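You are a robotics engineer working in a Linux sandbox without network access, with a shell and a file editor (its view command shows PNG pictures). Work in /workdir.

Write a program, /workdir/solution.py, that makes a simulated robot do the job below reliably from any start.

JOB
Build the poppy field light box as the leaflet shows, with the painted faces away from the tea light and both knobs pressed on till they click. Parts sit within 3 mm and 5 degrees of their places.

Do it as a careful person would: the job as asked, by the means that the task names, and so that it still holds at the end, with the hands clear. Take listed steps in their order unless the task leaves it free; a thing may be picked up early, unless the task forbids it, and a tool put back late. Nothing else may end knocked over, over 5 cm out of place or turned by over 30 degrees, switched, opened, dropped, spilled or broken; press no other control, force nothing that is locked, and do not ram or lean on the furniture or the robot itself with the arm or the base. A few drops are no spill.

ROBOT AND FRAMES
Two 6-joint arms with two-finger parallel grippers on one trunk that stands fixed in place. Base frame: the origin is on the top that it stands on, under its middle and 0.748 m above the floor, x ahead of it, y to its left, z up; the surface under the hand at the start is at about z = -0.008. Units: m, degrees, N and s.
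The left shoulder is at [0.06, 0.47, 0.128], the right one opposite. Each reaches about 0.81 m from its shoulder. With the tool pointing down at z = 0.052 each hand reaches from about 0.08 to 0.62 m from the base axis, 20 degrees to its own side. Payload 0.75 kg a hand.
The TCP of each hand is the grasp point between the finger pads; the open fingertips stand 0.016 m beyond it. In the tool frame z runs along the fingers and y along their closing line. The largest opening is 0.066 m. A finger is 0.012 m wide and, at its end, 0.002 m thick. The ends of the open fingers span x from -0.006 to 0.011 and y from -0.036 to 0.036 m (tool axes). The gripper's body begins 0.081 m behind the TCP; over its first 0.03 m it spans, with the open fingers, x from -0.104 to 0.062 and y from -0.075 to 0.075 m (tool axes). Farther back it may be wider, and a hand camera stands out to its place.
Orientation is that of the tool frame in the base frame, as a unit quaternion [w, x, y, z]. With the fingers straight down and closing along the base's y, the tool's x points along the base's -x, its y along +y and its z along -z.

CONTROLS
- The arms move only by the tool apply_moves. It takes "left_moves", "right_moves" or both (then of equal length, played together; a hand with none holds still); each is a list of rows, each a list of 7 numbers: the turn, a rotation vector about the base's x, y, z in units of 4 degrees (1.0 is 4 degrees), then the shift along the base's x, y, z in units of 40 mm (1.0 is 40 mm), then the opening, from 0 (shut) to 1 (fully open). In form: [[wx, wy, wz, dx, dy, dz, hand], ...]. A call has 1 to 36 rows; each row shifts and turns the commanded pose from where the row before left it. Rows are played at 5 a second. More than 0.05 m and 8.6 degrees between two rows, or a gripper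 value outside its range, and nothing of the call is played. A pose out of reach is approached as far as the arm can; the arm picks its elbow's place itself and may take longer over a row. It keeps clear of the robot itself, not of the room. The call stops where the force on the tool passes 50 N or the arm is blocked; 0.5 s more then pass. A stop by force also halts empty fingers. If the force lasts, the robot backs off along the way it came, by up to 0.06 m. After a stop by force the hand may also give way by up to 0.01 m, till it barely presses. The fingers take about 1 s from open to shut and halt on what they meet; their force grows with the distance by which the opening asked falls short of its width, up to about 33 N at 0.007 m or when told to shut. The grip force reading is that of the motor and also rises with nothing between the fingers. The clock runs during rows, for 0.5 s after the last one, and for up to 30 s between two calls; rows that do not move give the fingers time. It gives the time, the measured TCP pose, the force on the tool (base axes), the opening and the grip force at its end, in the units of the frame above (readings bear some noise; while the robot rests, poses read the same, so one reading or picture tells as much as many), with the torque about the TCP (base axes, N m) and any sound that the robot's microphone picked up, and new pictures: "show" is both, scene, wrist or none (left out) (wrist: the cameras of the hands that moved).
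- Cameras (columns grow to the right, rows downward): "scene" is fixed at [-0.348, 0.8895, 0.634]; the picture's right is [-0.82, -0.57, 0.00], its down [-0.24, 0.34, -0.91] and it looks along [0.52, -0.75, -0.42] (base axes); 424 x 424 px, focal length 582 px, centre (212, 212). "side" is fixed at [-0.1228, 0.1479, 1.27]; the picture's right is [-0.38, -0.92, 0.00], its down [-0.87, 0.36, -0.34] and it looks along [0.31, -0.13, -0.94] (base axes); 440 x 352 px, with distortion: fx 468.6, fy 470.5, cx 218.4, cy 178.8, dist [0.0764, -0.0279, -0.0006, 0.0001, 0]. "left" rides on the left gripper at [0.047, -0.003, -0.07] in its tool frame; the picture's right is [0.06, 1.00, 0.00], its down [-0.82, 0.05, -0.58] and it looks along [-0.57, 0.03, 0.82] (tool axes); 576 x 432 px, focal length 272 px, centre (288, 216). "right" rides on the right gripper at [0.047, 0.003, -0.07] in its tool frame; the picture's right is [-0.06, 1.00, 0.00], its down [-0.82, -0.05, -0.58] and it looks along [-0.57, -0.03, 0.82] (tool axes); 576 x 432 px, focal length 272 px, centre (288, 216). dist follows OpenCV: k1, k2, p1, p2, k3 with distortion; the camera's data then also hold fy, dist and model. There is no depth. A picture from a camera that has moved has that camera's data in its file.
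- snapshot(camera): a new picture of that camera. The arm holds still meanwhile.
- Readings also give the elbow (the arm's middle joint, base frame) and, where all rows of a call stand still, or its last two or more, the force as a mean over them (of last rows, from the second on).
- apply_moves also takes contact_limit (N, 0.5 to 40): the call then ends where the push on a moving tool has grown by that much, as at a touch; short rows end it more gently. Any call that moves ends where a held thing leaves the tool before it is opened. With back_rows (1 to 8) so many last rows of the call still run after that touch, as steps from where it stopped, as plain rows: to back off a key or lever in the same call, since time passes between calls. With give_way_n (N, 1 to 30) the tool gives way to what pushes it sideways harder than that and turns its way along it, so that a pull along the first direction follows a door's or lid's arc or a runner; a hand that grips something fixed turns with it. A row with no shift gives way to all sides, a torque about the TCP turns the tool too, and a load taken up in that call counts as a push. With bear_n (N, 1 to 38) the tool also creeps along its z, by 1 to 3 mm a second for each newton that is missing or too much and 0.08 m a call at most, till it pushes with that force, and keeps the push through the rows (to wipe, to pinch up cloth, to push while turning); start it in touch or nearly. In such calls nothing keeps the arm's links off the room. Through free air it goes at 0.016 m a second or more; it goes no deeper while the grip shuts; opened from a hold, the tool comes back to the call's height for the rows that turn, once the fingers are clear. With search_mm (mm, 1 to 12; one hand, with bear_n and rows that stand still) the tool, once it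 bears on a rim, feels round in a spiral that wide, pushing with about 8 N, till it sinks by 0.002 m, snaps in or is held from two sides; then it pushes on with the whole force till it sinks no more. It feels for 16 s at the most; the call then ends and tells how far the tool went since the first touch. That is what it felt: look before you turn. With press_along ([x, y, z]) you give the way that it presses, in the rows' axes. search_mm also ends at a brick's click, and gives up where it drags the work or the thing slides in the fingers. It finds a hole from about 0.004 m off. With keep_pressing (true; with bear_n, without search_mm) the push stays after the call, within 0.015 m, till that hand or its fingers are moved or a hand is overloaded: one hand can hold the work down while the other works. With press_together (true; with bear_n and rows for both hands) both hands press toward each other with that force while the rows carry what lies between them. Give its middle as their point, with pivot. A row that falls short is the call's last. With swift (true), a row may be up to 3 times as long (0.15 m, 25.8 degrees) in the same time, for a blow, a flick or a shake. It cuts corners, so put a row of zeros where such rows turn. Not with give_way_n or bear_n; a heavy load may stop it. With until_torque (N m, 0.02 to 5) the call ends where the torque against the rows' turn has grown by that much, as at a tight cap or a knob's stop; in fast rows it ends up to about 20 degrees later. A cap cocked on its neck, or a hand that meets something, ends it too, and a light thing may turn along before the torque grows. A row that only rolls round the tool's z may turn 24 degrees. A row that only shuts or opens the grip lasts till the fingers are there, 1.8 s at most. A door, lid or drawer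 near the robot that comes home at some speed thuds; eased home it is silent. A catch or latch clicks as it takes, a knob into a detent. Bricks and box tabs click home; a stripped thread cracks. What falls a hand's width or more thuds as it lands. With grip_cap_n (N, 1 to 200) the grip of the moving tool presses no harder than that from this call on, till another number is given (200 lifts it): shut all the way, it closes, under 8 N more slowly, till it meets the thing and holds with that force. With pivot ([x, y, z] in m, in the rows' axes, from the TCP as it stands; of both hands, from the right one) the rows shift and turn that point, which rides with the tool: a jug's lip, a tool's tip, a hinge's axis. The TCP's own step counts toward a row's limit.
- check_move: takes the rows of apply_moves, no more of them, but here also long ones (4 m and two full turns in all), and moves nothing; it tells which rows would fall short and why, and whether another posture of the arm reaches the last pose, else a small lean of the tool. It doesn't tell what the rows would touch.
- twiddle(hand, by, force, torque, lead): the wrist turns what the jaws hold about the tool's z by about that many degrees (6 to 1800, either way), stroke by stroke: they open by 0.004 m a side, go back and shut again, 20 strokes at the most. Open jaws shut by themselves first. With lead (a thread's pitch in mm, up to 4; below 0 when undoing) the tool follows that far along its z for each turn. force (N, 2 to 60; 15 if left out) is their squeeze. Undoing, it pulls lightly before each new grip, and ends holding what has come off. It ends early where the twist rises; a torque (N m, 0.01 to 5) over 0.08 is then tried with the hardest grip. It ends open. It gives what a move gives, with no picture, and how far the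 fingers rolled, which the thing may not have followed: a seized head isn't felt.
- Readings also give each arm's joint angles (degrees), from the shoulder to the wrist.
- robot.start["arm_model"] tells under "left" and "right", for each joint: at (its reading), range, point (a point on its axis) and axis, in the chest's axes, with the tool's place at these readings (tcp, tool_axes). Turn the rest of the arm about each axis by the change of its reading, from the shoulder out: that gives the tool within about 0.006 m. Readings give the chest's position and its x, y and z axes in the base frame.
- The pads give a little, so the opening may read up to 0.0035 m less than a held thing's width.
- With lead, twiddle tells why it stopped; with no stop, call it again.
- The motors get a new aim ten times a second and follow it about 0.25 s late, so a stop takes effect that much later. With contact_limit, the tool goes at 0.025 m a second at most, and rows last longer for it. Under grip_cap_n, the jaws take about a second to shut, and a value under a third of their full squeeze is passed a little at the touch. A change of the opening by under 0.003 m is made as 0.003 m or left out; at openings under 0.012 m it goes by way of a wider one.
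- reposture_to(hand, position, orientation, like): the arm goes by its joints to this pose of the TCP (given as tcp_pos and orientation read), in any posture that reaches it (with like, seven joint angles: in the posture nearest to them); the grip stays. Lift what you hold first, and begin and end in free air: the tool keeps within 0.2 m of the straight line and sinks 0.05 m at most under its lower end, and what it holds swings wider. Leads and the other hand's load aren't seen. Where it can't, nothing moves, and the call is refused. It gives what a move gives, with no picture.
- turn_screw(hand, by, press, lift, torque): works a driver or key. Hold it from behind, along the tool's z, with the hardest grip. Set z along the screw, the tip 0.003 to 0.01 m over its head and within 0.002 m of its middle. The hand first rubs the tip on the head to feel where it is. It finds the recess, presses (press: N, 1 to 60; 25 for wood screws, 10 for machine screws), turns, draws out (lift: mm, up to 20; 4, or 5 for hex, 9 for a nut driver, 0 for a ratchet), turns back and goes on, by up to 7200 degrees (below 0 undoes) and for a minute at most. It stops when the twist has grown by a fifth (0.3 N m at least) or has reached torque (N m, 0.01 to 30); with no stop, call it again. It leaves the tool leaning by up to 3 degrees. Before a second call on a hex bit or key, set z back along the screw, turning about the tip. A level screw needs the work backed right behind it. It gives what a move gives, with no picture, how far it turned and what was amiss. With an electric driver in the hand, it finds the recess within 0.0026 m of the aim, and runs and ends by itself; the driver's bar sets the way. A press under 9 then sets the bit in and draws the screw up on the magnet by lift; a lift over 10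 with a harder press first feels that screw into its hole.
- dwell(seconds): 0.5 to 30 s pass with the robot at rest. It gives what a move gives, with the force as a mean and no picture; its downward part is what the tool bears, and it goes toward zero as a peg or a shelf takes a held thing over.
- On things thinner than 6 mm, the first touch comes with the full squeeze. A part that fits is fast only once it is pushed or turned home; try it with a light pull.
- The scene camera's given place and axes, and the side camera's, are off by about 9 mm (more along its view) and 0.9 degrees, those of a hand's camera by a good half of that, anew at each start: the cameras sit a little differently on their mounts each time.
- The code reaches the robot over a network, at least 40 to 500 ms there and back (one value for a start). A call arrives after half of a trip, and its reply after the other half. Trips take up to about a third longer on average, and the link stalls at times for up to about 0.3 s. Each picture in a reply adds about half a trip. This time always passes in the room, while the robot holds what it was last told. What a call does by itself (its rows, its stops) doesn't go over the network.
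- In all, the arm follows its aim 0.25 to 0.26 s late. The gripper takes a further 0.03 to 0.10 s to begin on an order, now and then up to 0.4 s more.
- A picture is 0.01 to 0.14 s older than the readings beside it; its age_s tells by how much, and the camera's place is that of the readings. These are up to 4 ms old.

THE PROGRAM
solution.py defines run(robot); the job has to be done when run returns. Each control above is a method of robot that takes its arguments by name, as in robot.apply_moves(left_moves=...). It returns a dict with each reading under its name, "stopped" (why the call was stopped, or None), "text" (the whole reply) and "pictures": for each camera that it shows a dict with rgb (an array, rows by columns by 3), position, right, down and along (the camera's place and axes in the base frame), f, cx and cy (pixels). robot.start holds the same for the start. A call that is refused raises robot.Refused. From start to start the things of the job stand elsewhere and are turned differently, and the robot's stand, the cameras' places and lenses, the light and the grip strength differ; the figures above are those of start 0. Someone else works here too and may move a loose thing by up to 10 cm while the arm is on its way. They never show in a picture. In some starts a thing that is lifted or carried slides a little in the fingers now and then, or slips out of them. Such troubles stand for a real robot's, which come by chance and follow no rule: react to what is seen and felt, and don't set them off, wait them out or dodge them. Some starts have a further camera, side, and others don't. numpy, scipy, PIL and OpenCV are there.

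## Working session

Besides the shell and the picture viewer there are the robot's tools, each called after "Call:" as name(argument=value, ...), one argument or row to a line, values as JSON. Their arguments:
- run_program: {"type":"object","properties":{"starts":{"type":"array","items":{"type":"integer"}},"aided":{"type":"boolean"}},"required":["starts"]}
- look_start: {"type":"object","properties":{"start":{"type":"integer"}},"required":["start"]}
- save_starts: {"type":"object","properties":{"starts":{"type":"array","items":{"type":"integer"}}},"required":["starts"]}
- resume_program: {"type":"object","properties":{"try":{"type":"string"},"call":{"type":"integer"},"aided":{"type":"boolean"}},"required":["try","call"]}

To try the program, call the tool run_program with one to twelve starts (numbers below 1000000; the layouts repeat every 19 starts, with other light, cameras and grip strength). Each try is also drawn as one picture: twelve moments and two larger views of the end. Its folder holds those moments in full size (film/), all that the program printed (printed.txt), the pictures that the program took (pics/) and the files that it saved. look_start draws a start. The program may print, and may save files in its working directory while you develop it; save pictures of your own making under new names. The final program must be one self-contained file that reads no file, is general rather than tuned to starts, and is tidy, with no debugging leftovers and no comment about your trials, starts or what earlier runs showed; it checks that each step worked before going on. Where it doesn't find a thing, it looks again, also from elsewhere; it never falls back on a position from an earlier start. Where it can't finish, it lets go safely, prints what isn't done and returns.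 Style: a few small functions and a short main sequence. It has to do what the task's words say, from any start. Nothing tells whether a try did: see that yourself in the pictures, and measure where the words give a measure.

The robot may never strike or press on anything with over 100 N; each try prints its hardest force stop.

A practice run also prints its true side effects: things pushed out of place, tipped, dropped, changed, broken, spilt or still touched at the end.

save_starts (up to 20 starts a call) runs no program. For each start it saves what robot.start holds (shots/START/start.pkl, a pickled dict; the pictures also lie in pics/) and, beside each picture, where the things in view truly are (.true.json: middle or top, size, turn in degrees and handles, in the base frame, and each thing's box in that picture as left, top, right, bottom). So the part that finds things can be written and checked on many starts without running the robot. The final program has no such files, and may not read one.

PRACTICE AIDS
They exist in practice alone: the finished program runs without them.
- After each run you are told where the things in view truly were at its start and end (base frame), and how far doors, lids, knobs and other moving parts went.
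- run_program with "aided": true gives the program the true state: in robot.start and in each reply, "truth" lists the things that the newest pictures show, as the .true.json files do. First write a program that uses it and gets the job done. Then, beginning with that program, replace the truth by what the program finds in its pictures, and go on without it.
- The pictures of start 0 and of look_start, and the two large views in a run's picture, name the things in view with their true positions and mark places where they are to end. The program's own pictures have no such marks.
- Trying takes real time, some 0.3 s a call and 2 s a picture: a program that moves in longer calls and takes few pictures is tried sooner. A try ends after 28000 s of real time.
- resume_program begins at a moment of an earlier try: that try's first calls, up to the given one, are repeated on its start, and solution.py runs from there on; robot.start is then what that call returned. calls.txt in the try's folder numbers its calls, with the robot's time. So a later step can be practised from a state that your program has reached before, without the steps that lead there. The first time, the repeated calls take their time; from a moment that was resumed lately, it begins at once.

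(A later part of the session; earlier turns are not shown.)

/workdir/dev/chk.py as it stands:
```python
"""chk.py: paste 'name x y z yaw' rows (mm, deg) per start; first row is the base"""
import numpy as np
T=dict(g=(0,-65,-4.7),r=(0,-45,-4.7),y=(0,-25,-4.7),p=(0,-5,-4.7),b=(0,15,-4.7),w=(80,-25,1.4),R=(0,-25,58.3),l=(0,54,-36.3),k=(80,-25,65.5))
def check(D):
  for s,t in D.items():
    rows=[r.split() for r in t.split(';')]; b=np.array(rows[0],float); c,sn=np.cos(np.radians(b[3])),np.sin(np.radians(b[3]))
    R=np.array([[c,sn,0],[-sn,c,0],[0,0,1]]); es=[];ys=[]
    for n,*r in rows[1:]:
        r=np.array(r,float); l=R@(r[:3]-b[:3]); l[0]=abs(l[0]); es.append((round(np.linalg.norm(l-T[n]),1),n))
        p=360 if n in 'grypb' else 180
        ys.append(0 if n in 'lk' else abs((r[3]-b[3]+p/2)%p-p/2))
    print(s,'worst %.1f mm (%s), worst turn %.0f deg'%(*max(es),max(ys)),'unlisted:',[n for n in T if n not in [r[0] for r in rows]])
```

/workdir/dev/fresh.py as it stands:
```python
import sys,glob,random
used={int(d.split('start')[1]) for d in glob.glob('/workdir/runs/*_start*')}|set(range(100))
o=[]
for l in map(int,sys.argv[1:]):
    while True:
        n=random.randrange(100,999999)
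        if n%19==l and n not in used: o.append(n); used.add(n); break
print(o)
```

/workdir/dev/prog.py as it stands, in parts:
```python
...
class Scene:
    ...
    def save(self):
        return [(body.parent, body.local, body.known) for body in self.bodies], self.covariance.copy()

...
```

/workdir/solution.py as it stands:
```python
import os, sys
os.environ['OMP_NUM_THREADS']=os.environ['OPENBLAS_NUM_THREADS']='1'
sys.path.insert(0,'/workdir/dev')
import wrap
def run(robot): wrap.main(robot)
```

Call:
run_program(
  starts=[500114,500032],
  aided=true,
)

```text
start 500114: the program ran to its end; ended at 1323 s after 505 calls; force stops 0; side effects: none; picture: runs/062_start500114/film.png
truly, at the start (base frame, m): grooved base middle [0.249, -0.006, 0.059], turned -108.0 degrees; green grass panel middle [0.401, 0.203, 0.053], turned -92.0 degrees; red poppy panel middle [0.293, 0.206, 0.053], turned -92.0 degrees; yellow wheat panel middle [0.437, 0.201, 0.053], turned -92.0 degrees; purple hill panel middle [0.365, 0.204, 0.053], turned -92.0 degrees; blue sky panel middle [0.329, 0.205, 0.053], turned -92.0 degrees; side wall middle [0.414, -0.178, 0.047], turned -95.0 degrees; side wall middle [0.409, -0.23, 0.047], turned -95.0 degrees; case roof middle [0.271, -0.248, 0.015], turned -95.0 degrees; electric tea light middle [0.422, -0.275, 0.021], turned 158.0 degrees; dark wooden knob middle [0.37, -0.285, 0.015], turned -95.0 degrees; dark wooden knob middle [0.385, -0.356, 0.012], turned -22.0 degrees; cut-out board middle [0.365, 0.204, 0.006], turned -92.0 degrees; case parts board middle [0.339, -0.254, 0.005], turned -95.0 degrees; light box leaflet middle [0.602, -0.038, 0.129], turned -95.0 degrees; napkin middle [0.416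, -0.473, 0.024], its own corners [[0.439, -0.395, -0.001], [0.509, -0.531, 0.004], [0.372, -0.572, -0.003], [0.289, -0.416, -0.003]], 31% lying open
truly, at the end (base frame, m): grooved base middle [0.25, -0.005, 0.059], turned -108.0 degrees; green grass panel middle [0.188, 0.015, 0.055], turned -108.0 degrees; blue sky panel middle [0.264, -0.01, 0.055], turned -108.0 degrees; side wall middle [0.251, 0.079, 0.061], turned -108.0 degrees; side wall middle [0.201, -0.073, 0.061], turned -108.0 degrees; case roof middle [0.226, 0.003, 0.118], turned -108.0 degrees; electric tea light middle [0.301, -0.022, 0.023], turned 89.0 degrees; dark wooden knob middle [0.25, 0.079, 0.125], turned -120.0 degrees; dark wooden knob middle [0.201, -0.074, 0.125], turned -177.0 degrees; case parts board middle [0.339, -0.254, 0.005], turned -95.0 degrees; yellow t-shirt middle [0.474, 0.412, 0.019], its own corners (two of the hem, then the upper outer ends) [[0.442, 0.367, -0.002], [0.418, 0.43, -0.002], [0.449, 0.462, -0.003], [0.534, 0.327, -0.002]], the middle of its top edge [0.469, 0.442, 0.026], 29% lying open; napkin middle [0.416, -0.473, 0.024], its own corners [[0.439, -0.395, -0.001], [0.509, -0.531, 0.004], [0.372, -0.572, -0.003], [0.289, -0.416, -0.003]], 30% lying open; cut-out board middle [0.365, 0.204, 0.006], turned -92.0 degrees; light box leaflet middle [0.602, -0.038, 0.129], turned -95.0 degrees
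RESULT te0.8 bl1.1 pu1.1 ye1.3 re1.0 gr1.0 si0.8 si1.0 ro1.1 kn1.4 kn1.3  clicks 2
calls 505 pics 132 sim 1322 real 1399 cpu 102

start 500032: the program ran to its end; ended at 1346 s after 552 calls; force stops 0; side effects: none; picture: runs/062_start500032/film.png
truly, at the start (base frame, m): grooved base middle [0.226, 0.017, 0.06], turned -83.0 degrees; green grass panel middle [0.249, 0.233, 0.053], turned -92.0 degrees; red poppy panel middle [0.141, 0.237, 0.053], turned -92.0 degrees; yellow wheat panel middle [0.285, 0.232, 0.053], turned -92.0 degrees; purple hill panel middle [0.213, 0.235, 0.053], turned -92.0 degrees; blue sky panel middle [0.177, 0.236, 0.053], turned -92.0 degrees; side wall middle [0.328, -0.14, 0.047], turned -86.0 degrees; side wall middle [0.332, -0.192, 0.047], turned -86.0 degrees; case roof middle [0.199, -0.232, 0.015], turned -86.0 degrees; electric tea light middle [0.364, -0.275, 0.021], turned -86.0 degrees; dark wooden knob middle [0.309, -0.282, 0.012], turned -114.0 degrees; dark wooden knob middle [0.287, -0.322, 0.012], turned 34.0 degrees; light box leaflet middle [0.492, 0.028, 0.129], turned -86.0 degrees; case parts board middle [0.266, -0.227, 0.005], turned -86.0 degrees; cut-out board middle [0.213, 0.235, 0.006], turned -92.0 degrees; napkin middle [0.379, -0.43, 0.024], its own corners [[0.388, -0.35, -0.001], [0.48, -0.472, 0.004], [0.352, -0.535, -0.003], [0.244, -0.395, -0.003]], 31% lying open
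truly, at the end (base frame, m): grooved base middle [0.227, 0.017, 0.06], turned -83.0 degrees; green grass panel middle [0.162, 0.01, 0.055], turned -83.0 degrees; red poppy panel middle [0.182, 0.012, 0.055], turned -83.0 degrees; yellow wheat panel middle [0.202, 0.013, 0.055], turned -83.0 degrees; purple hill panel middle [0.221, 0.017, 0.055], turned -83.0 degrees; blue sky panel middle [0.241, 0.019, 0.055], turned -83.0 degrees; side wall middle [0.192, 0.093, 0.061], turned -83.0 degrees; side wall middle [0.212, -0.065, 0.061], turned -83.0 degrees; case roof middle [0.202, 0.013, 0.118], turned 97.0 degrees; electric tea light middle [0.28, 0.024, 0.023], turned -70.0 degrees; dark wooden knob middle [0.192, 0.093, 0.125], turned -23.0 degrees; dark wooden knob middle [0.212, -0.065, 0.125], turned -60.0 degrees; napkin middle [0.379, -0.43, 0.024], its own corners [[0.388, -0.35, -0.001], [0.48, -0.472, 0.004], [0.352, -0.535, -0.003], [0.244, -0.395, -0.003]], 31% lying open; yellow t-shirt middle [0.288, 0.452, 0.019], its own corners (two of the hem, then the upper outer ends) [[0.264, 0.402, -0.002], [0.229, 0.46, -0.002], [0.256, 0.497, -0.002], [0.362, 0.379, -0.002]], the middle of its top edge [0.278, 0.48, 0.027], 29% lying open; case parts board middle [0.267, -0.226, 0.005], turned -85.0 degrees; cut-out board middle [0.213, 0.235, 0.006], turned -92.0 degrees
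RESULT te1.8 bl0.9 pu1.2 ye1.0 re0.6 gr1.0 si0.6 si0.5 ro1.0 kn0.6 kn0.5  clicks 2
calls 552 pics 133 sim 1346 real 1446 cpu 104
```

```bash
cd /workdir; cp dev/prog.py dev/final_v12.py; cp dev/final_v12.py solution.py; cp -r src src_v12; diff dev/final_v11.py solution.py | grep -c '^[<>]'; head -22 solution.py; grep -n "open(\|truth\|pickle\|import " solution.py; python3 dev/fresh.py 2 5 6 9 11 15 17 1 4 7 12 18
```

```text
49
"""Builds the poppy field light box with two arms and their hand cameras.

Every part is found by fitting its edges in the hand cameras' pictures. One Kalman filter holds the poses of all
things and the arms' calibration. While one hand fits a part, the other hand's camera watches it.
Lengths are in mm, angles in degrees, poses are 4 x 4 matrices and twists are (rotation in radians, shift).
"""
import copy
import itertools
import re

import cv2
import numpy as np
from numpy.linalg import inv, norm
from scipy.optimize import linear_sum_assignment
from scipy.spatial import ConvexHull
from scipy.spatial.distance import cdist
from scipy.spatial.transform import Rotation

RNG = np.random.default_rng(0)
X, Y, Z = 0, 1, 2


7:import copy
8:import itertools
9:import re
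11:import cv2
12:import numpy as np
13:from numpy.linalg import inv, norm
14:from scipy.optimize import linear_sum_assignment
15:from scipy.spatial import ConvexHull
16:from scipy.spatial.distance import cdist
17:from scipy.spatial.transform import Rotation
[607014, 57613, 808076, 52867, 482459, 172459, 806092, 838034, 306930, 649351, 863714, 725476]
```

Call:
run_program(
  starts=[607014,57613,808076,52867,482459,172459,806092,838034,306930,649351,863714,725476],
  aided=false,
)

```text
start 607014: the program ran to its end; ended at 1216 s after 436 calls; force stops 0; side effects: none; picture: runs/063_start607014/film.png
truly, at the start (base frame, m): grooved base middle [0.262, -0.038, 0.061], turned 0.0 degrees; green grass panel middle [0.356, 0.171, 0.054], turned -98.0 degrees; red poppy panel middle [0.249, 0.186, 0.054], turned -98.0 degrees; yellow wheat panel middle [0.392, 0.166, 0.054], turned -98.0 degrees; purple hill panel middle [0.321, 0.176, 0.054], turned -98.0 degrees; blue sky panel middle [0.285, 0.181, 0.054], turned -98.0 degrees; side wall middle [0.365, -0.19, 0.048], turned -96.0 degrees; side wall middle [0.359, -0.242, 0.048], turned -96.0 degrees; case roof middle [0.22, -0.256, 0.016], turned -96.0 degrees; electric tea light middle [0.358, -0.299, 0.022], turned -61.0 degrees; dark wooden knob middle [0.305, -0.311, 0.013], turned -173.0 degrees; dark wooden knob middle [0.312, -0.349, 0.016], turned -96.0 degrees; cut-out board middle [0.321, 0.176, 0.007], turned -98.0 degrees; light box leaflet middle [0.56, -0.045, 0.13], turned -95.0 degrees; case parts board middle [0.288, -0.264, 0.006], turned -96.0 degrees; napkin middle [0.36, -0.485, 0.025], its own corners [[0.385, -0.408, 0.0], [0.452, -0.545, 0.005], [0.314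, -0.582, -0.002], [0.235, -0.425, -0.002]], 31% lying open
truly, at the end (base frame, m): grooved base middle [0.262, -0.038, 0.061], turned 0.0 degrees; green grass panel middle [0.262, -0.103, 0.056], turned 0.0 degrees; red poppy panel middle [0.262, -0.083, 0.056], turned 0.0 degrees; yellow wheat panel middle [0.262, -0.063, 0.056], turned 0.0 degrees; purple hill panel middle [0.261, -0.043, 0.056], turned 0.0 degrees; blue sky panel middle [0.261, -0.023, 0.056], turned 0.0 degrees; side wall middle [0.342, -0.063, 0.062], turned 1.0 degrees; side wall middle [0.183, -0.064, 0.062], turned 1.0 degrees; case roof middle [0.262, -0.062, 0.119], turned 0.0 degrees; electric tea light middle [0.262, 0.015, 0.024], turned 124.0 degrees; dark wooden knob middle [0.182, -0.064, 0.126], turned -15.0 degrees; dark wooden knob middle [0.342, -0.063, 0.126], turned -16.0 degrees; yellow t-shirt middle [0.437, 0.399, 0.02], its own corners (two of the hem, then the upper outer ends) [[0.405, 0.355, -0.001], [0.381, 0.418, -0.001], [0.414, 0.45, -0.001], [0.496, 0.313, -0.001]], the middle of its top edge [0.433, 0.428, 0.028], 29% lying open; case parts board middle [0.288, -0.264, 0.006], turned -96.0 degrees; napkin middle [0.36, -0.485, 0.025], its own corners [[0.385, -0.408, 0.0], [0.452, -0.545, 0.005], [0.314, -0.582, -0.002], [0.235, -0.425, -0.002]], 31% lying open; cut-out board middle [0.32, 0.176, 0.007], turned -98.0 degrees
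The light box is built.

start 57613: the program ran to its end; ended at 1397 s after 527 calls; force stops 0; side effects: none; picture: runs/063_start57613/film.png
truly, at the start (base frame, m): grooved base middle [0.315, 0.007, 0.057], turned 88.0 degrees; green grass panel middle [0.317, 0.227, 0.05], turned -90.0 degrees; red poppy panel middle [0.209, 0.228, 0.05], turned -90.0 degrees; yellow wheat panel middle [0.353, 0.227, 0.05], turned -90.0 degrees; purple hill panel middle [0.281, 0.227, 0.05], turned -90.0 degrees; blue sky panel middle [0.245, 0.228, 0.05], turned -90.0 degrees; side wall middle [0.367, -0.143, 0.045], turned -90.0 degrees; side wall middle [0.367, -0.195, 0.045], turned -90.0 degrees; case roof middle [0.231, -0.224, 0.013], turned -90.0 degrees; electric tea light middle [0.393, -0.28, 0.019], turned -90.0 degrees; dark wooden knob middle [0.333, -0.253, 0.013], turned -90.0 degrees; dark wooden knob middle [0.333, -0.307, 0.013], turned -90.0 degrees; cut-out board middle [0.281, 0.227, 0.003], turned -90.0 degrees; light box leaflet middle [0.547, -0.005, 0.127], turned -90.0 degrees; case parts board middle [0.299, -0.225, 0.002], turned -90.0 degrees; napkin middle [0.395, -0.436, 0.022], its own corners [[0.411, -0.357, -0.003], [0.492, -0.486, 0.002], [0.359, -0.538, -0.005], [0.264, -0.39, -0.005]], 31% lying open
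truly, at the end (base frame, m): grooved base middle [0.315, 0.004, 0.057], turned 88.0 degrees; green grass panel middle [0.38, 0.003, 0.052], turned 88.0 degrees; red poppy panel middle [0.36, 0.003, 0.052], turned 88.0 degrees; yellow wheat panel middle [0.34, 0.003, 0.052], turned 88.0 degrees; purple hill panel middle [0.32, 0.003, 0.052], turned 88.0 degrees; blue sky panel middle [0.3, 0.005, 0.052], turned 88.0 degrees; side wall middle [0.342, 0.083, 0.059], turned -92.0 degrees; side wall middle [0.337, -0.077, 0.059], turned -92.0 degrees; case roof middle [0.339, 0.004, 0.116], turned 88.0 degrees; electric tea light middle [0.26, 0.006, 0.021], turned 17.0 degrees; dark wooden knob middle [0.337, -0.077, 0.123], turned -79.0 degrees; dark wooden knob middle [0.342, 0.083, 0.123], turned 35.0 degrees; napkin middle [0.395, -0.436, 0.022], its own corners [[0.411, -0.357, -0.003], [0.492, -0.486, 0.002], [0.359, -0.538, -0.005], [0.264, -0.39, -0.005]], 31% lying open; yellow t-shirt middle [0.376, 0.45, 0.017], its own corners (two of the hem, then the upper outer ends) [[0.348, 0.403, -0.004], [0.318, 0.463, -0.004], [0.347, 0.498, -0.005], [0.443, 0.371, -0.005]], the middle of its top edge [0.368, 0.479, 0.024], 29% lying open; case parts board middle [0.3, -0.225, 0.002], turned -90.0 degrees; cut-out board middle [0.281, 0.227, 0.003], turned -90.0 degrees
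The light box is built.

start 808076: the program ran to its end; ended at 1382 s after 551 calls; force stops 0; side effects: none; picture: runs/063_start808076/film.png
truly, at the start (base frame, m): grooved base middle [0.164, -0.016, 0.057], turned 11.0 degrees; green grass panel middle [0.28, 0.205, 0.05], turned -91.0 degrees; red poppy panel middle [0.172, 0.207, 0.05], turned -91.0 degrees; yellow wheat panel middle [0.316, 0.204, 0.05], turned -91.0 degrees; purple hill panel middle [0.244, 0.205, 0.05], turned -91.0 degrees; blue sky panel middle [0.208, 0.206, 0.05], turned -91.0 degrees; side wall middle [0.326, -0.172, 0.044], turned -91.0 degrees; side wall middle [0.325, -0.224, 0.044], turned -91.0 degrees; case roof middle [0.189, -0.252, 0.013], turned -91.0 degrees; electric tea light middle [0.36, -0.268, 0.019], turned -98.0 degrees; dark wooden knob middle [0.29, -0.281, 0.013], turned -91.0 degrees; dark wooden knob middle [0.29, -0.335, 0.013], turned -91.0 degrees; light box leaflet middle [0.504, -0.019, 0.127], turned -91.0 degrees; cut-out board middle [0.244, 0.205, 0.003], turned -91.0 degrees; case parts board middle [0.257, -0.253, 0.002], turned -91.0 degrees; napkin middle [0.351, -0.465, 0.022], its own corners [[0.367, -0.386, -0.004], [0.448, -0.516, 0.001], [0.315, -0.567, -0.006], [0.22, -0.419, -0.005]], 31% lying open
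truly, at the end (base frame, m): grooved base middle [0.237, -0.024, 0.057], turned 11.0 degrees; green grass panel middle [0.25, -0.087, 0.052], turned 11.0 degrees; red poppy panel middle [0.246, -0.068, 0.052], turned 11.0 degrees; yellow wheat panel middle [0.241, -0.048, 0.052], turned 11.0 degrees; purple hill panel middle [0.238, -0.028, 0.052], turned 11.0 degrees; blue sky panel middle [0.235, -0.009, 0.052], turned 11.0 degrees; side wall middle [0.321, -0.033, 0.058], turned 11.0 degrees; side wall middle [0.163, -0.064, 0.058], turned -170.0 degrees; case roof middle [0.241, -0.048, 0.115], turned 11.0 degrees; electric tea light middle [0.226, 0.029, 0.021], turned -109.0 degrees; dark wooden knob middle [0.163, -0.063, 0.122], turned 119.0 degrees; dark wooden knob middle [0.32, -0.033, 0.122], turned 40.0 degrees; yellow t-shirt middle [0.338, 0.421, 0.016], its own corners (two of the hem, then the upper outer ends) [[0.31, 0.374, -0.004], [0.28, 0.435, -0.004], [0.31, 0.47, -0.005], [0.405, 0.342, -0.005]], the middle of its top edge [0.331, 0.451, 0.024], 29% lying open; napkin middle [0.351, -0.465, 0.022], its own corners [[0.367, -0.386, -0.004], [0.448, -0.516, 0.001], [0.315, -0.567, -0.006], [0.22, -0.419, -0.005]], 31% lying open; case parts board middle [0.257, -0.253, 0.002], turned -91.0 degrees; cut-out board middle [0.244, 0.205, 0.003], turned -91.0 degrees
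The light box is built.

start 52867: the program ran to its end; ended at 1303 s after 497 calls; force stops 0; side effects: none; picture: runs/063_start52867/film.png
truly, at the start (base frame, m): grooved base middle [0.226, 0.017, 0.06], turned -83.0 degrees; green grass panel middle [0.249, 0.233, 0.053], turned -92.0 degrees; red poppy panel middle [0.141, 0.237, 0.053], turned -92.0 degrees; yellow wheat panel middle [0.285, 0.232, 0.053], turned -92.0 degrees; purple hill panel middle [0.213, 0.235, 0.053], turned -92.0 degrees; blue sky panel middle [0.177, 0.236, 0.053], turned -92.0 degrees; side wall middle [0.328, -0.14, 0.047], turned -86.0 degrees; side wall middle [0.332, -0.192, 0.047], turned -86.0 degrees; case roof middle [0.199, -0.232, 0.015], turned -86.0 degrees; electric tea light middle [0.364, -0.275, 0.021], turned -86.0 degrees; dark wooden knob middle [0.309, -0.283, 0.012], turned -109.0 degrees; dark wooden knob middle [0.285, -0.324, 0.012], turned 53.0 degrees; light box leaflet middle [0.492, 0.028, 0.129], turned -86.0 degrees; cut-out board middle [0.213, 0.235, 0.006], turned -92.0 degrees; case parts board middle [0.266, -0.227, 0.005], turned -86.0 degrees; yellow t-shirt middle [0.288, 0.452, 0.019], its own corners (two of the hem, then the upper outer ends) [[0.264, 0.402, -0.002], [0.229, 0.46, -0.002], [0.256, 0.497, -0.002], [0.362, 0.379, -0.002]], the middle of its top edge [0.278, 0.48, 0.027], 29% lying open
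truly, at the end (base frame, m): grooved base middle [0.227, 0.016, 0.06], turned -83.0 degrees; green grass panel middle [0.163, 0.009, 0.055], turned -83.0 degrees; red poppy panel middle [0.183, 0.01, 0.055], turned -83.0 degrees; yellow wheat panel middle [0.202, 0.014, 0.055], turned -83.0 degrees; purple hill panel middle [0.222, 0.016, 0.055], turned -83.0 degrees; blue sky panel middle [0.242, 0.019, 0.055], turned -83.0 degrees; side wall middle [0.193, 0.093, 0.061], turned 97.0 degrees; side wall middle [0.212, -0.067, 0.061], turned 97.0 degrees; case roof middle [0.202, 0.014, 0.118], turned 97.0 degrees; electric tea light middle [0.281, 0.023, 0.023], turned 131.0 degrees; dark wooden knob middle [0.193, 0.092, 0.125], turned -17.0 degrees; dark wooden knob middle [0.212, -0.066, 0.125], turned -65.0 degrees; napkin middle [0.379, -0.43, 0.024], its own corners [[0.388, -0.35, -0.001], [0.48, -0.472, 0.004], [0.352, -0.535, -0.003], [0.244, -0.395, -0.003]], 31% lying open; yellow t-shirt middle [0.288, 0.452, 0.019], its own corners (two of the hem, then the upper outer ends) [[0.264, 0.402, -0.002], [0.229, 0.46, -0.002], [0.256, 0.497, -0.002], [0.362, 0.379, -0.002]], the middle of its top edge [0.278, 0.48, 0.027], 29% lying open; case parts board middle [0.266, -0.227, 0.005], turned -86.0 degrees; cut-out board middle [0.212, 0.235, 0.006], turned -92.0 degrees
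The light box is built.

start 482459: the program ran to its end; ended at 688 s after 226 calls; force stops 0; side effects: none; picture: runs/063_start482459/film.png
truly, at the start (base frame, m): grooved base middle [0.295, 0.038, 0.057], turned -98.0 degrees; green grass panel middle [0.349, 0.243, 0.051], turned -98.0 degrees; red poppy panel middle [0.242, 0.258, 0.051], turned -98.0 degrees; yellow wheat panel middle [0.385, 0.238, 0.051], turned -98.0 degrees; purple hill panel middle [0.314, 0.248, 0.051], turned -98.0 degrees; blue sky panel middle [0.278, 0.253, 0.051], turned -98.0 degrees; side wall middle [0.363, -0.152, 0.045], turned -95.0 degrees; side wall middle [0.358, -0.204, 0.045], turned -95.0 degrees; case roof middle [0.22, -0.221, 0.013], turned -95.0 degrees; electric tea light middle [0.376, -0.291, 0.019], turned -95.0 degrees; dark wooden knob middle [0.346, -0.239, 0.01], turned 85.0 degrees; dark wooden knob middle [0.314, -0.312, 0.013], turned -95.0 degrees; cut-out board middle [0.314, 0.248, 0.004], turned -98.0 degrees; case parts board middle [0.288, -0.227, 0.003], turned -95.0 degrees; light box leaflet middle [0.552, -0.015, 0.127], turned -94.0 degrees; napkin middle [0.364, -0.446, 0.022], its own corners [[0.388, -0.369, -0.003], [0.458, -0.504, 0.002], [0.321, -0.545, -0.005], [0.238, -0.39, -0.005]], 31% lying open
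truly, at the end (base frame, m): grooved base middle [0.295, 0.038, 0.057], turned -99.0 degrees; green grass panel middle [0.35, 0.243, 0.051], turned -98.0 degrees; red poppy panel middle [0.239, 0.258, 0.051], turned -98.0 degrees; yellow wheat panel middle [0.385, 0.238, 0.051], turned -98.0 degrees; purple hill panel middle [0.317, 0.247, 0.051], turned -98.0 degrees; blue sky panel middle [0.276, 0.264, 0.048], turned -98.0 degrees; side wall middle [0.363, -0.152, 0.045], turned -95.0 degrees; side wall middle [0.358, -0.204, 0.045], turned -95.0 degrees; case roof middle [0.22, -0.221, 0.013], turned -95.0 degrees; electric tea light middle [0.349, 0.029, 0.021], turned 164.0 degrees; dark wooden knob middle [0.349, -0.239, 0.01], turned 19.0 degrees; dark wooden knob middle [0.314, -0.312, 0.013], turned -95.0 degrees; napkin middle [0.364, -0.446, 0.022], its own corners [[0.388, -0.369, -0.003], [0.458, -0.504, 0.002], [0.321, -0.545, -0.005], [0.238, -0.39, -0.005]], 31% lying open; yellow t-shirt middle [0.422, 0.438, 0.017], its own corners (two of the hem, then the upper outer ends) [[0.39, 0.394, -0.004], [0.365, 0.457, -0.004], [0.397, 0.489, -0.005], [0.482, 0.354, -0.004]], the middle of its top edge [0.417, 0.468, 0.024], 29% lying open; cut-out board middle [0.314, 0.248, 0.004], turned -98.0 degrees; case parts board middle [0.288, -0.227, 0.003], turned -95.0 degrees
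Not done: the blue panel is not fitted (the blue panel was not found), nor are the parts after it

start 172459: the program ran to its end; ended at 1247 s after 477 calls; force stops 0; side effects: none; picture: runs/063_start172459/film.png
truly, at the start (base frame, m): grooved base middle [0.249, -0.006, 0.059], turned -108.0 degrees; green grass panel middle [0.401, 0.203, 0.053], turned -92.0 degrees; red poppy panel middle [0.293, 0.206, 0.053], turned -92.0 degrees; yellow wheat panel middle [0.437, 0.201, 0.053], turned -92.0 degrees; purple hill panel middle [0.365, 0.204, 0.053], turned -92.0 degrees; blue sky panel middle [0.329, 0.205, 0.053], turned -92.0 degrees; side wall middle [0.414, -0.178, 0.047], turned -95.0 degrees; side wall middle [0.409, -0.23, 0.047], turned -95.0 degrees; case roof middle [0.271, -0.248, 0.015], turned -95.0 degrees; electric tea light middle [0.422, -0.275, 0.021], turned 158.0 degrees; dark wooden knob middle [0.37, -0.285, 0.015], turned -95.0 degrees; dark wooden knob middle [0.385, -0.356, 0.012], turned -22.0 degrees; cut-out board middle [0.365, 0.204, 0.006], turned -92.0 degrees; case parts board middle [0.339, -0.254, 0.005], turned -95.0 degrees; light box leaflet middle [0.602, -0.038, 0.129], turned -95.0 degrees; napkin middle [0.416, -0.473, 0.024], its own corners [[0.439, -0.395, -0.001], [0.509, -0.531, 0.004], [0.372, -0.572, -0.003], [0.289, -0.416, -0.003]], 31% lying open
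truly, at the end (base frame, m): grooved base middle [0.25, -0.004, 0.059], turned -108.0 degrees; green grass panel middle [0.188, 0.016, 0.055], turned -108.0 degrees; red poppy panel middle [0.207, 0.009, 0.055], turned -108.0 degrees; yellow wheat panel middle [0.226, 0.004, 0.055], turned -108.0 degrees; purple hill panel middle [0.246, -0.002, 0.055], turned -108.0 degrees; blue sky panel middle [0.265, -0.008, 0.055], turned -108.0 degrees; side wall middle [0.251, 0.08, 0.061], turned -108.0 degrees; side wall middle [0.202, -0.073, 0.061], turned 72.0 degrees; case roof middle [0.227, 0.003, 0.118], turned -108.0 degrees; electric tea light middle [0.302, -0.02, 0.023], turned -105.0 degrees; dark wooden knob middle [0.251, 0.08, 0.125], turned 99.0 degrees; dark wooden knob middle [0.202, -0.073, 0.125], turned -169.0 degrees; yellow t-shirt middle [0.474, 0.412, 0.019], its own corners (two of the hem, then the upper outer ends) [[0.442, 0.367, -0.002], [0.418, 0.43, -0.002], [0.449, 0.462, -0.003], [0.534, 0.327, -0.002]], the middle of its top edge [0.469, 0.442, 0.026], 29% lying open; case parts board middle [0.34, -0.253, 0.005], turned -95.0 degrees; napkin middle [0.416, -0.473, 0.024], its own corners [[0.439, -0.395, -0.001], [0.509, -0.531, 0.004], [0.372, -0.572, -0.003], [0.289, -0.416, -0.003]], 30% lying open; cut-out board middle [0.365, 0.204, 0.006], turned -92.0 degrees
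The light box is built.

start 806092: the program ran to its end; ended at 1178 s after 533 calls; force stops 0; side effects: none; picture: runs/063_start806092/film.png
truly, at the start (base frame, m): grooved base middle [0.293, -0.039, 0.059], turned -95.0 degrees; green grass panel middle [0.342, 0.179, 0.053], turned -89.0 degrees; red poppy panel middle [0.234, 0.177, 0.053], turned -89.0 degrees; yellow wheat panel middle [0.378, 0.18, 0.053], turned -89.0 degrees; purple hill panel middle [0.306, 0.178, 0.053], turned -89.0 degrees; blue sky panel middle [0.27, 0.178, 0.053], turned -89.0 degrees; side wall middle [0.389, -0.191, 0.047], turned -89.0 degrees; side wall middle [0.39, -0.243, 0.047], turned -89.0 degrees; case roof middle [0.254, -0.275, 0.015], turned -89.0 degrees; electric tea light middle [0.417, -0.327, 0.021], turned -89.0 degrees; dark wooden knob middle [0.356, -0.301, 0.015], turned -89.0 degrees; dark wooden knob middle [0.355, -0.36, 0.012], turned -110.0 degrees; case parts board middle [0.322, -0.274, 0.005], turned -89.0 degrees; cut-out board middle [0.306, 0.178, 0.006], turned -89.0 degrees; light box leaflet middle [0.563, -0.033, 0.129], turned -89.0 degrees; napkin middle [0.421, -0.484, 0.024], its own corners [[0.436, -0.404, -0.001], [0.52, -0.532, 0.004], [0.388, -0.587, -0.003], [0.29, -0.44, -0.003]], 31% lying open
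truly, at the end (base frame, m): grooved base middle [0.294, -0.037, 0.059], turned -95.0 degrees; green grass panel middle [0.23, -0.031, 0.055], turned -95.0 degrees; red poppy panel middle [0.25, -0.032, 0.055], turned -95.0 degrees; yellow wheat panel middle [0.27, -0.034, 0.055], turned -95.0 degrees; purple hill panel middle [0.289, -0.036, 0.055], turned -95.0 degrees; blue sky panel middle [0.309, -0.037, 0.055], turned -95.0 degrees; side wall middle [0.275, 0.045, 0.061], turned -95.0 degrees; side wall middle [0.263, -0.114, 0.061], turned 85.0 degrees; case roof middle [0.27, -0.034, 0.118], turned 85.0 degrees; electric tea light middle [0.349, -0.041, 0.023], turned -61.0 degrees; dark wooden knob middle [0.276, 0.045, 0.125], turned 177.0 degrees; dark wooden knob middle [0.263, -0.114, 0.125], turned -33.0 degrees; yellow t-shirt middle [0.387, 0.402, 0.019], its own corners (two of the hem, then the upper outer ends) [[0.36, 0.354, -0.002], [0.329, 0.414, -0.002], [0.357, 0.45, -0.003], [0.455, 0.325, -0.002]], the middle of its top edge [0.379, 0.431, 0.026], 29% lying open; case parts board middle [0.322, -0.274, 0.005], turned -89.0 degrees; napkin middle [0.421, -0.484, 0.024], its own corners [[0.436, -0.404, -0.001], [0.52, -0.532, 0.004], [0.388, -0.587, -0.003], [0.29, -0.44, -0.003]], 31% lying open; cut-out board middle [0.306, 0.178, 0.006], turned -89.0 degrees
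The light box is built.

start 838034: the program ran to its end; ended at 1359 s after 531 calls; force stops 0; side effects: none; picture: runs/063_start838034/film.png
truly, at the start (base frame, m): grooved base middle [0.19, 0.002, 0.053], turned -97.0 degrees; green grass panel middle [0.317, 0.211, 0.046], turned -97.0 degrees; red poppy panel middle [0.21, 0.224, 0.046], turned -97.0 degrees; yellow wheat panel middle [0.353, 0.206, 0.046], turned -97.0 degrees; purple hill panel middle [0.281, 0.215, 0.046], turned -97.0 degrees; blue sky panel middle [0.246, 0.22, 0.046], turned -97.0 degrees; side wall middle [0.316, -0.166, 0.04], turned -97.0 degrees; side wall middle [0.31, -0.218, 0.04], turned -97.0 degrees; case roof middle [0.171, -0.232, 0.009], turned -97.0 degrees; electric tea light middle [0.326, -0.305, 0.015], turned -97.0 degrees; dark wooden knob middle [0.251, -0.263, 0.006], turned 105.0 degrees; dark wooden knob middle [0.263, -0.325, 0.009], turned -97.0 degrees; cut-out board middle [0.281, 0.215, -0.001], turned -97.0 degrees; light box leaflet middle [0.513, -0.006, 0.123], turned -97.0 degrees; case parts board middle [0.239, -0.24, -0.002], turned -97.0 degrees; yellow t-shirt middle [0.392, 0.422, 0.012], its own corners (two of the hem, then the upper outer ends) [[0.36, 0.378, -0.008], [0.337, 0.442, -0.008], [0.369, 0.473, -0.009], [0.45, 0.336, -0.009]], the middle of its top edge [0.388, 0.452, 0.02], 29% lying open
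truly, at the end (base frame, m): grooved base middle [0.189, 0.001, 0.053], turned -95.0 degrees; green grass panel middle [0.124, 0.007, 0.048], turned -95.0 degrees; red poppy panel middle [0.144, 0.005, 0.048], turned -96.0 degrees; yellow wheat panel middle [0.164, 0.004, 0.048], turned -95.0 degrees; purple hill panel middle [0.184, 0.001, 0.048], turned -96.0 degrees; blue sky panel middle [0.204, -0.001, 0.048], turned -96.0 degrees; side wall middle [0.171, 0.082, 0.054], turned -95.0 degrees; side wall middle [0.156, -0.077, 0.054], turned 84.0 degrees; case roof middle [0.164, 0.002, 0.111], turned -95.0 degrees; electric tea light middle [0.243, -0.005, 0.017], turned -128.0 degrees; dark wooden knob middle [0.156, -0.077, 0.119], turned -77.0 degrees; dark wooden knob middle [0.172, 0.083, 0.119], turned 148.0 degrees; yellow t-shirt middle [0.392, 0.422, 0.012], its own corners (two of the hem, then the upper outer ends) [[0.36, 0.378, -0.008], [0.337, 0.442, -0.008], [0.369, 0.473, -0.009], [0.45, 0.336, -0.009]], the middle of its top edge [0.388, 0.452, 0.02], 29% lying open; napkin middle [0.309, -0.461, 0.018], its own corners [[0.335, -0.384, -0.008], [0.401, -0.522, -0.003], [0.263, -0.558, -0.01], [0.185, -0.4, -0.009]], 31% lying open; cut-out board middle [0.281, 0.215, -0.001], turned -97.0 degrees; case parts board middle [0.239, -0.24, -0.002], turned -97.0 degrees
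The light box is built.

start 306930: the program ran to its end; ended at 1039 s after 415 calls; force stops 0; side effects: none; picture: runs/063_start306930/film.png
truly, at the start (base frame, m): grooved base middle [0.184, 0.004, 0.055], turned -167.0 degrees; green grass panel middle [0.294, 0.211, 0.048], turned -95.0 degrees; red poppy panel middle [0.186, 0.22, 0.048], turned -95.0 degrees; yellow wheat panel middle [0.33, 0.208, 0.048], turned -95.0 degrees; purple hill panel middle [0.258, 0.214, 0.048], turned -95.0 degrees; blue sky panel middle [0.222, 0.217, 0.048], turned -95.0 degrees; side wall middle [0.31, -0.164, 0.042], turned -95.0 degrees; side wall middle [0.306, -0.216, 0.042], turned -95.0 degrees; case roof middle [0.168, -0.235, 0.01], turned -95.0 degrees; electric tea light middle [0.338, -0.289, 0.016], turned 30.0 degrees; dark wooden knob middle [0.266, -0.289, 0.007], turned 160.0 degrees; dark wooden knob middle [0.26, -0.25, 0.007], turned 112.0 degrees; light box leaflet middle [0.499, -0.025, 0.124], turned -95.0 degrees; cut-out board middle [0.258, 0.214, 0.001], turned -95.0 degrees; case parts board middle [0.236, -0.24, 0.0], turned -95.0 degrees; napkin middle [0.314, -0.459, 0.019], its own corners [[0.337, -0.381, -0.006], [0.407, -0.516, -0.001], [0.271, -0.558, -0.008], [0.187, -0.403, -0.007]], 31% lying open
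truly, at the end (base frame, m): grooved base middle [0.184, 0.004, 0.055], turned -167.0 degrees; green grass panel middle [0.169, 0.067, 0.05], turned -167.0 degrees; red poppy panel middle [0.173, 0.048, 0.05], turned -167.0 degrees; yellow wheat panel middle [0.178, 0.029, 0.05], turned -167.0 degrees; purple hill panel middle [0.183, 0.009, 0.05], turned -167.0 degrees; blue sky panel middle [0.187, -0.01, 0.05], turned -167.0 degrees; side wall middle [0.256, 0.047, 0.056], turned 12.0 degrees; side wall middle [0.1, 0.01, 0.056], turned -166.0 degrees; case roof middle [0.178, 0.028, 0.113], turned 13.0 degrees; electric tea light middle [0.196, -0.048, 0.018], turned 122.0 degrees; dark wooden knob middle [0.256, 0.047, 0.12], turned -46.0 degrees; dark wooden knob middle [0.1, 0.01, 0.12], turned -52.0 degrees; yellow t-shirt middle [0.366, 0.426, 0.014], its own corners (two of the hem, then the upper outer ends) [[0.335, 0.381, -0.007], [0.31, 0.444, -0.007], [0.341, 0.476, -0.007], [0.427, 0.342, -0.007]], the middle of its top edge [0.361, 0.456, 0.022], 29% lying open; napkin middle [0.314, -0.459, 0.019], its own corners [[0.337, -0.381, -0.006], [0.407, -0.516, -0.001], [0.271, -0.558, -0.008], [0.187, -0.403, -0.007]], 31% lying open; case parts board middle [0.236, -0.241, 0.0], turned -95.0 degrees; cut-out board middle [0.257, 0.214, 0.001], turned -95.0 degrees
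The light box is built.

start 649351: the program ran to its end; ended at 1120 s after 434 calls; force stops 0; side effects: none; picture: runs/063_start649351/film.png
truly, at the start (base frame, m): grooved base middle [0.224, 0.042, 0.053], turned -13.0 degrees; green grass panel middle [0.251, 0.258, 0.046], turned -89.0 degrees; red poppy panel middle [0.143, 0.255, 0.046], turned -89.0 degrees; yellow wheat panel middle [0.287, 0.259, 0.046], turned -89.0 degrees; purple hill panel middle [0.215, 0.257, 0.046], turned -89.0 degrees; blue sky panel middle [0.179, 0.256, 0.046], turned -89.0 degrees; side wall middle [0.321, -0.132, 0.04], turned -88.0 degrees; side wall middle [0.323, -0.184, 0.04], turned -88.0 degrees; case roof middle [0.188, -0.219, 0.009], turned -88.0 degrees; electric tea light middle [0.343, -0.285, 0.015], turned -173.0 degrees; dark wooden knob middle [0.273, -0.229, 0.006], turned -176.0 degrees; dark wooden knob middle [0.294, -0.297, 0.009], turned -88.0 degrees; light box leaflet middle [0.49, 0.031, 0.123], turned -88.0 degrees; case parts board middle [0.256, -0.217, -0.002], turned -88.0 degrees; cut-out board middle [0.215, 0.257, -0.001], turned -89.0 degrees; napkin middle [0.361, -0.424, 0.018], its own corners [[0.374, -0.344, -0.008], [0.462, -0.469, -0.003], [0.331, -0.527, -0.01], [0.229, -0.384, -0.009]], 31% lying open
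truly, at the end (base frame, m): grooved base middle [0.226, 0.042, 0.053], turned -12.0 degrees; green grass panel middle [0.212, -0.021, 0.048], turned -12.0 degrees; red poppy panel middle [0.216, -0.001, 0.048], turned -13.0 degrees; yellow wheat panel middle [0.222, 0.018, 0.048], turned -12.0 degrees; purple hill panel middle [0.225, 0.038, 0.048], turned -12.0 degrees; blue sky panel middle [0.229, 0.057, 0.048], turned -12.0 degrees; side wall middle [0.144, 0.035, 0.054], turned 168.0 degrees; side wall middle [0.3, 0.001, 0.054], turned 168.0 degrees; case roof middle [0.221, 0.018, 0.111], turned -12.0 degrees; electric tea light middle [0.239, 0.094, 0.017], turned 96.0 degrees; dark wooden knob middle [0.299, 0.001, 0.119], turned -129.0 degrees; dark wooden knob middle [0.143, 0.035, 0.119], turned 139.0 degrees; napkin middle [0.361, -0.424, 0.018], its own corners [[0.374, -0.344, -0.008], [0.462, -0.469, -0.003], [0.331, -0.527, -0.01], [0.229, -0.384, -0.009]], 31% lying open; yellow t-shirt middle [0.301, 0.461, 0.012], its own corners (two of the hem, then the upper outer ends) [[0.276, 0.412, -0.008], [0.243, 0.472, -0.008], [0.27, 0.508, -0.009], [0.372, 0.386, -0.009]], the middle of its top edge [0.292, 0.49, 0.02], 29% lying open; case parts board middle [0.255, -0.217, -0.002], turned -87.0 degrees; cut-out board middle [0.217, 0.257, -0.001], turned -88.0 degrees
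The light box is built.

start 863714: the program ran to its end; ended at 2184 s after 523 calls; force stops 0; side effects: none; picture: runs/063_start863714/film.png
truly, at the start (base frame, m): grooved base middle [0.271, 0.036, 0.053], turned -95.0 degrees; green grass panel middle [0.243, 0.244, 0.046], turned -84.0 degrees; red poppy panel middle [0.136, 0.233, 0.046], turned -84.0 degrees; yellow wheat panel middle [0.279, 0.248, 0.046], turned -84.0 degrees; purple hill panel middle [0.208, 0.241, 0.046], turned -84.0 degrees; blue sky panel middle [0.172, 0.237, 0.046], turned -84.0 degrees; side wall middle [0.334, -0.118, 0.041], turned -84.0 degrees; side wall middle [0.339, -0.17, 0.041], turned -84.0 degrees; case roof middle [0.207, -0.214, 0.009], turned -84.0 degrees; electric tea light middle [0.378, -0.223, 0.015], turned 0.0 degrees; dark wooden knob middle [0.312, -0.231, 0.009], turned -84.0 degrees; dark wooden knob middle [0.304, -0.292, 0.006], turned -129.0 degrees; light box leaflet middle [0.495, 0.046, 0.123], turned -83.0 degrees; case parts board middle [0.275, -0.207, -0.002], turned -84.0 degrees; cut-out board middle [0.208, 0.241, -0.001], turned -84.0 degrees; napkin middle [0.393, -0.407, 0.018], its own corners [[0.4, -0.326, -0.008], [0.495, -0.446, -0.002], [0.369, -0.512, -0.01], [0.258, -0.376, -0.009]], 31% lying open
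truly, at the end (base frame, m): grooved base middle [0.271, 0.037, 0.053], turned -95.0 degrees; green grass panel middle [0.206, 0.041, 0.048], turned -95.0 degrees; red poppy panel middle [0.226, 0.04, 0.048], turned -95.0 degrees; yellow wheat panel middle [0.246, 0.038, 0.048], turned -95.0 degrees; purple hill panel middle [0.266, 0.037, 0.048], turned -94.0 degrees; blue sky panel middle [0.283, 0.036, 0.048], turned -95.0 degrees; side wall middle [0.32, -0.073, 0.017], turned -76.0 degrees; side wall middle [0.339, -0.17, 0.041], turned -84.0 degrees; case roof middle [0.207, -0.214, 0.009], turned -84.0 degrees; electric tea light middle [0.324, 0.033, 0.017], turned -113.0 degrees; dark wooden knob middle [0.312, -0.231, 0.009], turned -84.0 degrees; dark wooden knob middle [0.306, -0.295, 0.006], turned -63.0 degrees; napkin middle [0.393, -0.407, 0.018], its own corners [[0.4, -0.326, -0.008], [0.495, -0.446, -0.002], [0.369, -0.512, -0.01], [0.258, -0.376, -0.009]], 31% lying open; yellow t-shirt middle [0.278, 0.472, 0.012], its own corners (two of the hem, then the upper outer ends) [[0.256, 0.422, -0.008], [0.219, 0.479, -0.008], [0.244, 0.517, -0.009], [0.354, 0.401, -0.009]], the middle of its top edge [0.267, 0.5, 0.02], 29% lying open; case parts board middle [0.275, -0.208, -0.002], turned -84.0 degrees; cut-out board middle [0.208, 0.241, -0.001], turned -84.0 degrees
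Not done: the side wall is not fitted (the side wall has moved), nor are the parts after it

start 725476: the program ran to its end; ended at 1236 s after 476 calls; force stops 0; side effects: none; picture: runs/063_start725476/film.png
truly, at the start (base frame, m): grooved base middle [0.291, 0.004, 0.059], turned -3.0 degrees; green grass panel middle [0.273, 0.228, 0.052], turned -96.0 degrees; red poppy panel middle [0.166, 0.24, 0.052], turned -96.0 degrees; yellow wheat panel middle [0.309, 0.224, 0.052], turned -96.0 degrees; purple hill panel middle [0.237, 0.232, 0.052], turned -96.0 degrees; blue sky panel middle [0.201, 0.236, 0.052], turned -96.0 degrees; side wall middle [0.346, -0.136, 0.046], turned -87.0 degrees; side wall middle [0.349, -0.188, 0.046], turned -87.0 degrees; case roof middle [0.215, -0.226, 0.014], turned -87.0 degrees; electric tea light middle [0.393, -0.304, 0.02], turned 162.0 degrees; dark wooden knob middle [0.319, -0.248, 0.014], turned -87.0 degrees; dark wooden knob middle [0.322, -0.302, 0.014], turned -87.0 degrees; light box leaflet middle [0.514, 0.028, 0.129], turned -87.0 degrees; cut-out board middle [0.237, 0.232, 0.005], turned -96.0 degrees; case parts board middle [0.283, -0.222, 0.004], turned -87.0 degrees; napkin middle [0.391, -0.428, 0.023], its own corners [[0.402, -0.348, -0.002], [0.491, -0.471, 0.003], [0.362, -0.532, -0.004], [0.257, -0.39, -0.003]], 31% lying open
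truly, at the end (base frame, m): grooved base middle [0.291, 0.004, 0.059], turned -3.0 degrees; green grass panel middle [0.288, -0.061, 0.054], turned -3.0 degrees; red poppy panel middle [0.29, -0.041, 0.054], turned -3.0 degrees; yellow wheat panel middle [0.289, -0.021, 0.054], turned -3.0 degrees; purple hill panel middle [0.292, -0.001, 0.054], turned -3.0 degrees; blue sky panel middle [0.293, 0.019, 0.054], turned -3.0 degrees; side wall middle [0.21, -0.017, 0.06], turned -3.0 degrees; side wall middle [0.37, -0.025, 0.06], turned -3.0 degrees; case roof middle [0.29, -0.021, 0.117], turned 177.0 degrees; electric tea light middle [0.295, 0.057, 0.022], turned -80.0 degrees; dark wooden knob middle [0.21, -0.017, 0.124], turned -8.0 degrees; dark wooden knob middle [0.37, -0.025, 0.124], turned 70.0 degrees; napkin middle [0.391, -0.428, 0.023], its own corners [[0.402, -0.348, -0.002], [0.491, -0.471, 0.003], [0.362, -0.532, -0.004], [0.257, -0.39, -0.003]], 31% lying open; yellow t-shirt middle [0.319, 0.456, 0.018], its own corners (two of the hem, then the upper outer ends) [[0.295, 0.407, -0.003], [0.261, 0.466, -0.002], [0.288, 0.503, -0.003], [0.391, 0.382, -0.003]], the middle of its top edge [0.31, 0.485, 0.026], 29% lying open; case parts board middle [0.283, -0.223, 0.004], turned -87.0 degrees; cut-out board middle [0.237, 0.231, 0.005], turned -96.0 degrees
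The light box is built.
```

```bash
cd /workdir; cat > /tmp/c63.py <<'E'
import sys; sys.path.insert(0,'/workdir/dev')
from chk import check
check({
607014:"262 -38 61 0;g 262 -103 56 0;r 262 -83 56 0;y 262 -63 56 0;p 261 -43 56 0;b 261 -23 56 0;w 342 -63 62 1;w 183 -64 62 1;R 262 -62 119 0;l 262 15 24 0;k 182 -64 126 0;k 342 -63 126 0",
57613:"315 4 57 88;g 380 3 52 88;r 360 3 52 88;y 340 3 52 88;p 320 3 52 88;b 300 5 52 88;w 342 83 59 -92;w 337 -77 59 -92;R 339 4 116 88;l 260 6 21 0;k 337 -77 123 0;k 342 83 123 0",
808076:"237 -24 57 11;g 250 -87 52 11;r 246 -68 52 11;y 241 -48 52 11;p 238 -28 52 11;b 235 -9 52 11;w 321 -33 58 11;w 163 -64 58 -170;R 241 -48 115 11;l 226 29 21 0;k 163 -63 122 0;k 320 -33 122 0",
52867:"227 16 60 -83;g 163 9 55 -83;r 183 10 55 -83;y 202 14 55 -83;p 222 16 55 -83;b 242 19 55 -83;w 193 93 61 97;w 212 -67 61 97;R 202 14 118 97;l 281 23 23 0;k 193 92 125 0;k 212 -66 125 0",
172459:"250 -4 59 -108;g 188 16 55 -108;r 207 9 55 -108;y 226 4 55 -108;p 246 -2 55 -108;b 265 -8 55 -108;w 251 80 61 -108;w 202 -73 61 72;R 227 3 118 -108;l 302 -20 23 0;k 251 80 125 0;k 202 -73 125 0",
806092:"294 -37 59 -95;g 230 -31 55 -95;r 250 -32 55 -95;y 270 -34 55 -95;p 289 -36 55 -95;b 309 -37 55 -95;w 275 45 61 -95;w 263 -114 61 85;R 270 -34 118 85;l 349 -41 23 0;k 276 45 125 0;k 263 -114 125 0",
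838034:"189 1 53 -95;g 124 7 48 -95;r 144 5 48 -96;y 164 4 48 -95;p 184 1 48 -96;b 204 -1 48 -96;w 171 82 54 -95;w 156 -77 54 84;R 164 2 111 -95;l 243 -5 17 0;k 156 -77 119 0;k 172 83 119 0",
306930:"184 4 55 -167;g 169 67 50 -167;r 173 48 50 -167;y 178 29 50 -167;p 183 9 50 -167;b 187 -10 50 -167;w 256 47 56 12;w 100 10 56 -166;R 178 28 113 13;l 196 -48 18 0;k 256 47 120 0;k 100 10 120 0",
649351:"226 42 53 -12;g 212 -21 48 -12;r 216 -1 48 -13;y 222 18 48 -12;p 225 38 48 -12;b 229 57 48 -12;w 144 35 54 168;w 300 1 54 168;R 221 18 111 -12;l 239 94 17 0;k 299 1 119 0;k 143 35 119 0",
725476:"291 4 59 -3;g 288 -61 54 -3;r 290 -41 54 -3;y 289 -21 54 -3;p 292 -1 54 -3;b 293 19 54 -3;w 210 -17 60 -3;w 370 -25 60 -3;R 290 -21 117 177;l 295 57 22 0;k 210 -17 124 0;k 370 -25 124 0",
})
E
python3 /tmp/c63.py
cat > dev/seq.py <<'E'
"""seq.py RUN FROM TO [cols] [w]: montage of a run's pictures numbered FROM..TO"""
import sys,glob
from PIL import Image,ImageDraw
d,a,b=sys.argv[1],int(sys.argv[2]),int(sys.argv[3]); cols=int((sys.argv+[5])[4]); w=int((sys.argv+[5,300][len(sys.argv)-4:])[5])
fs=[f for f in sorted(glob.glob(f'/workdir/runs/{d}/pics/*.png')) if a<=int(f.split('/')[-1].split('_')[0])<=b]
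h=w*3//4; W=Image.new('RGB',(cols*w,-(-len(fs)//cols)*h))
for i,f in enumerate(fs):
    im=Image.open(f).rotate(180).resize((w,h),Image.LANCZOS); ImageDraw.Draw(im).text((2,2),f.split('/')[-1],fill='red'); W.paste(im,(i%cols*w,i//cols*h))
W.save('/workdir/dev/m.png')
E
ls runs/063_start482459/pics/*.png | xargs -n1 basename | sed 's/.png//;s/_left/l/;s/_right/r/' | tr '\n' ' '; echo; ls runs/063_start863714/pics/*.png | xargs -n1 basename | sed 's/.png//;s/_left/l/;s/_right/r/' | tr '\n' ' '
```

```text
607014 worst 1.5 mm (w), worst turn 1 deg unlisted: []
57613 worst 1.5 mm (R), worst turn 0 deg unlisted: []
808076 worst 1.0 mm (y), worst turn 1 deg unlisted: []
52867 worst 1.2 mm (b), worst turn 0 deg unlisted: []
172459 worst 1.3 mm (R), worst turn 0 deg unlisted: []
806092 worst 1.5 mm (r), worst turn 0 deg unlisted: []
838034 worst 1.3 mm (w), worst turn 1 deg unlisted: []
306930 worst 0.9 mm (r), worst turn 1 deg unlisted: []
649351 worst 2.0 mm (l), worst turn 1 deg unlisted: []
725476 worst 1.7 mm (l), worst turn 0 deg unlisted: []
000l 000r 000_scene 000_side 008r 011r 014r 016r 020r 026r 029r 033l 036l 042l 048l 053r 056r 058r 062l 066r 079l 081l 082r 090l 096l 097r 102l 112l 115l 120l 122l 126l 129l 133l 136l 140l 142l 144l 148l 150l 152l 154l 158l 160l 162l 165l 169l 171l 173l 175l 177l 180l 182l 185l 187l 189l 192l 195l 197l 200l 203l 206l 208l 211l 215l 218l 220l 223l 227l 230l 232l 234l 236l 238l 240l 245r 247r 250r 252r 255r 257r 261l 264l 
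000l 000r 000_scene 000_side 008r 011r 013r 016r 020r 024r 027r 031l 034l 039l 043l 048r 052r 055r 061l 065l 070r 083l 085l 086r 093l 098l 099r 103l 114r 117r 118l 133r 134l 140r 145l 146r 149l 160r 163r 164l 172r 177l 178r 181l 192r 194r 195l 203r 207l 208r 213l 223r 225r 226l 236r 237l 244r 248l 249r 252l 261r 263r 264l 271r 275l 276r 279r 288r 290r 292r 294r 298r 300r 302r 305r 308r 310r 313r 315r 317r 319r 322r 324r 326r 328r 333l 337r 339r 341r 343r 346r 348r 350r 352r 355r 357r 359r 361r 365l 367l 369l 372r 376r 378r 380r 382r 384r 388r 391r 393r 395r 398r 400r 403l 405l 407l 411r 413r 415r 417r 419r 421r 423r 426r 428r 430r 432r 434r 436r 438r 441r 443r 445r 447r 450r 452r 456l 458l 460l 463r 465r 468r 471r 473r 475r 477r 480r 482r 484r 487r 489r 492l 497r 499r 501r 503r 505r 508r 510r 512r 514r 516r 518r 520r 525l 527l 529l 532r 534r 536r 538r 540r 544r 546r 548r 550r 552r 554r 556r 558r 560r 563r 565r 567r 569r 571r 574l 576l 578l 582r 584r 
```

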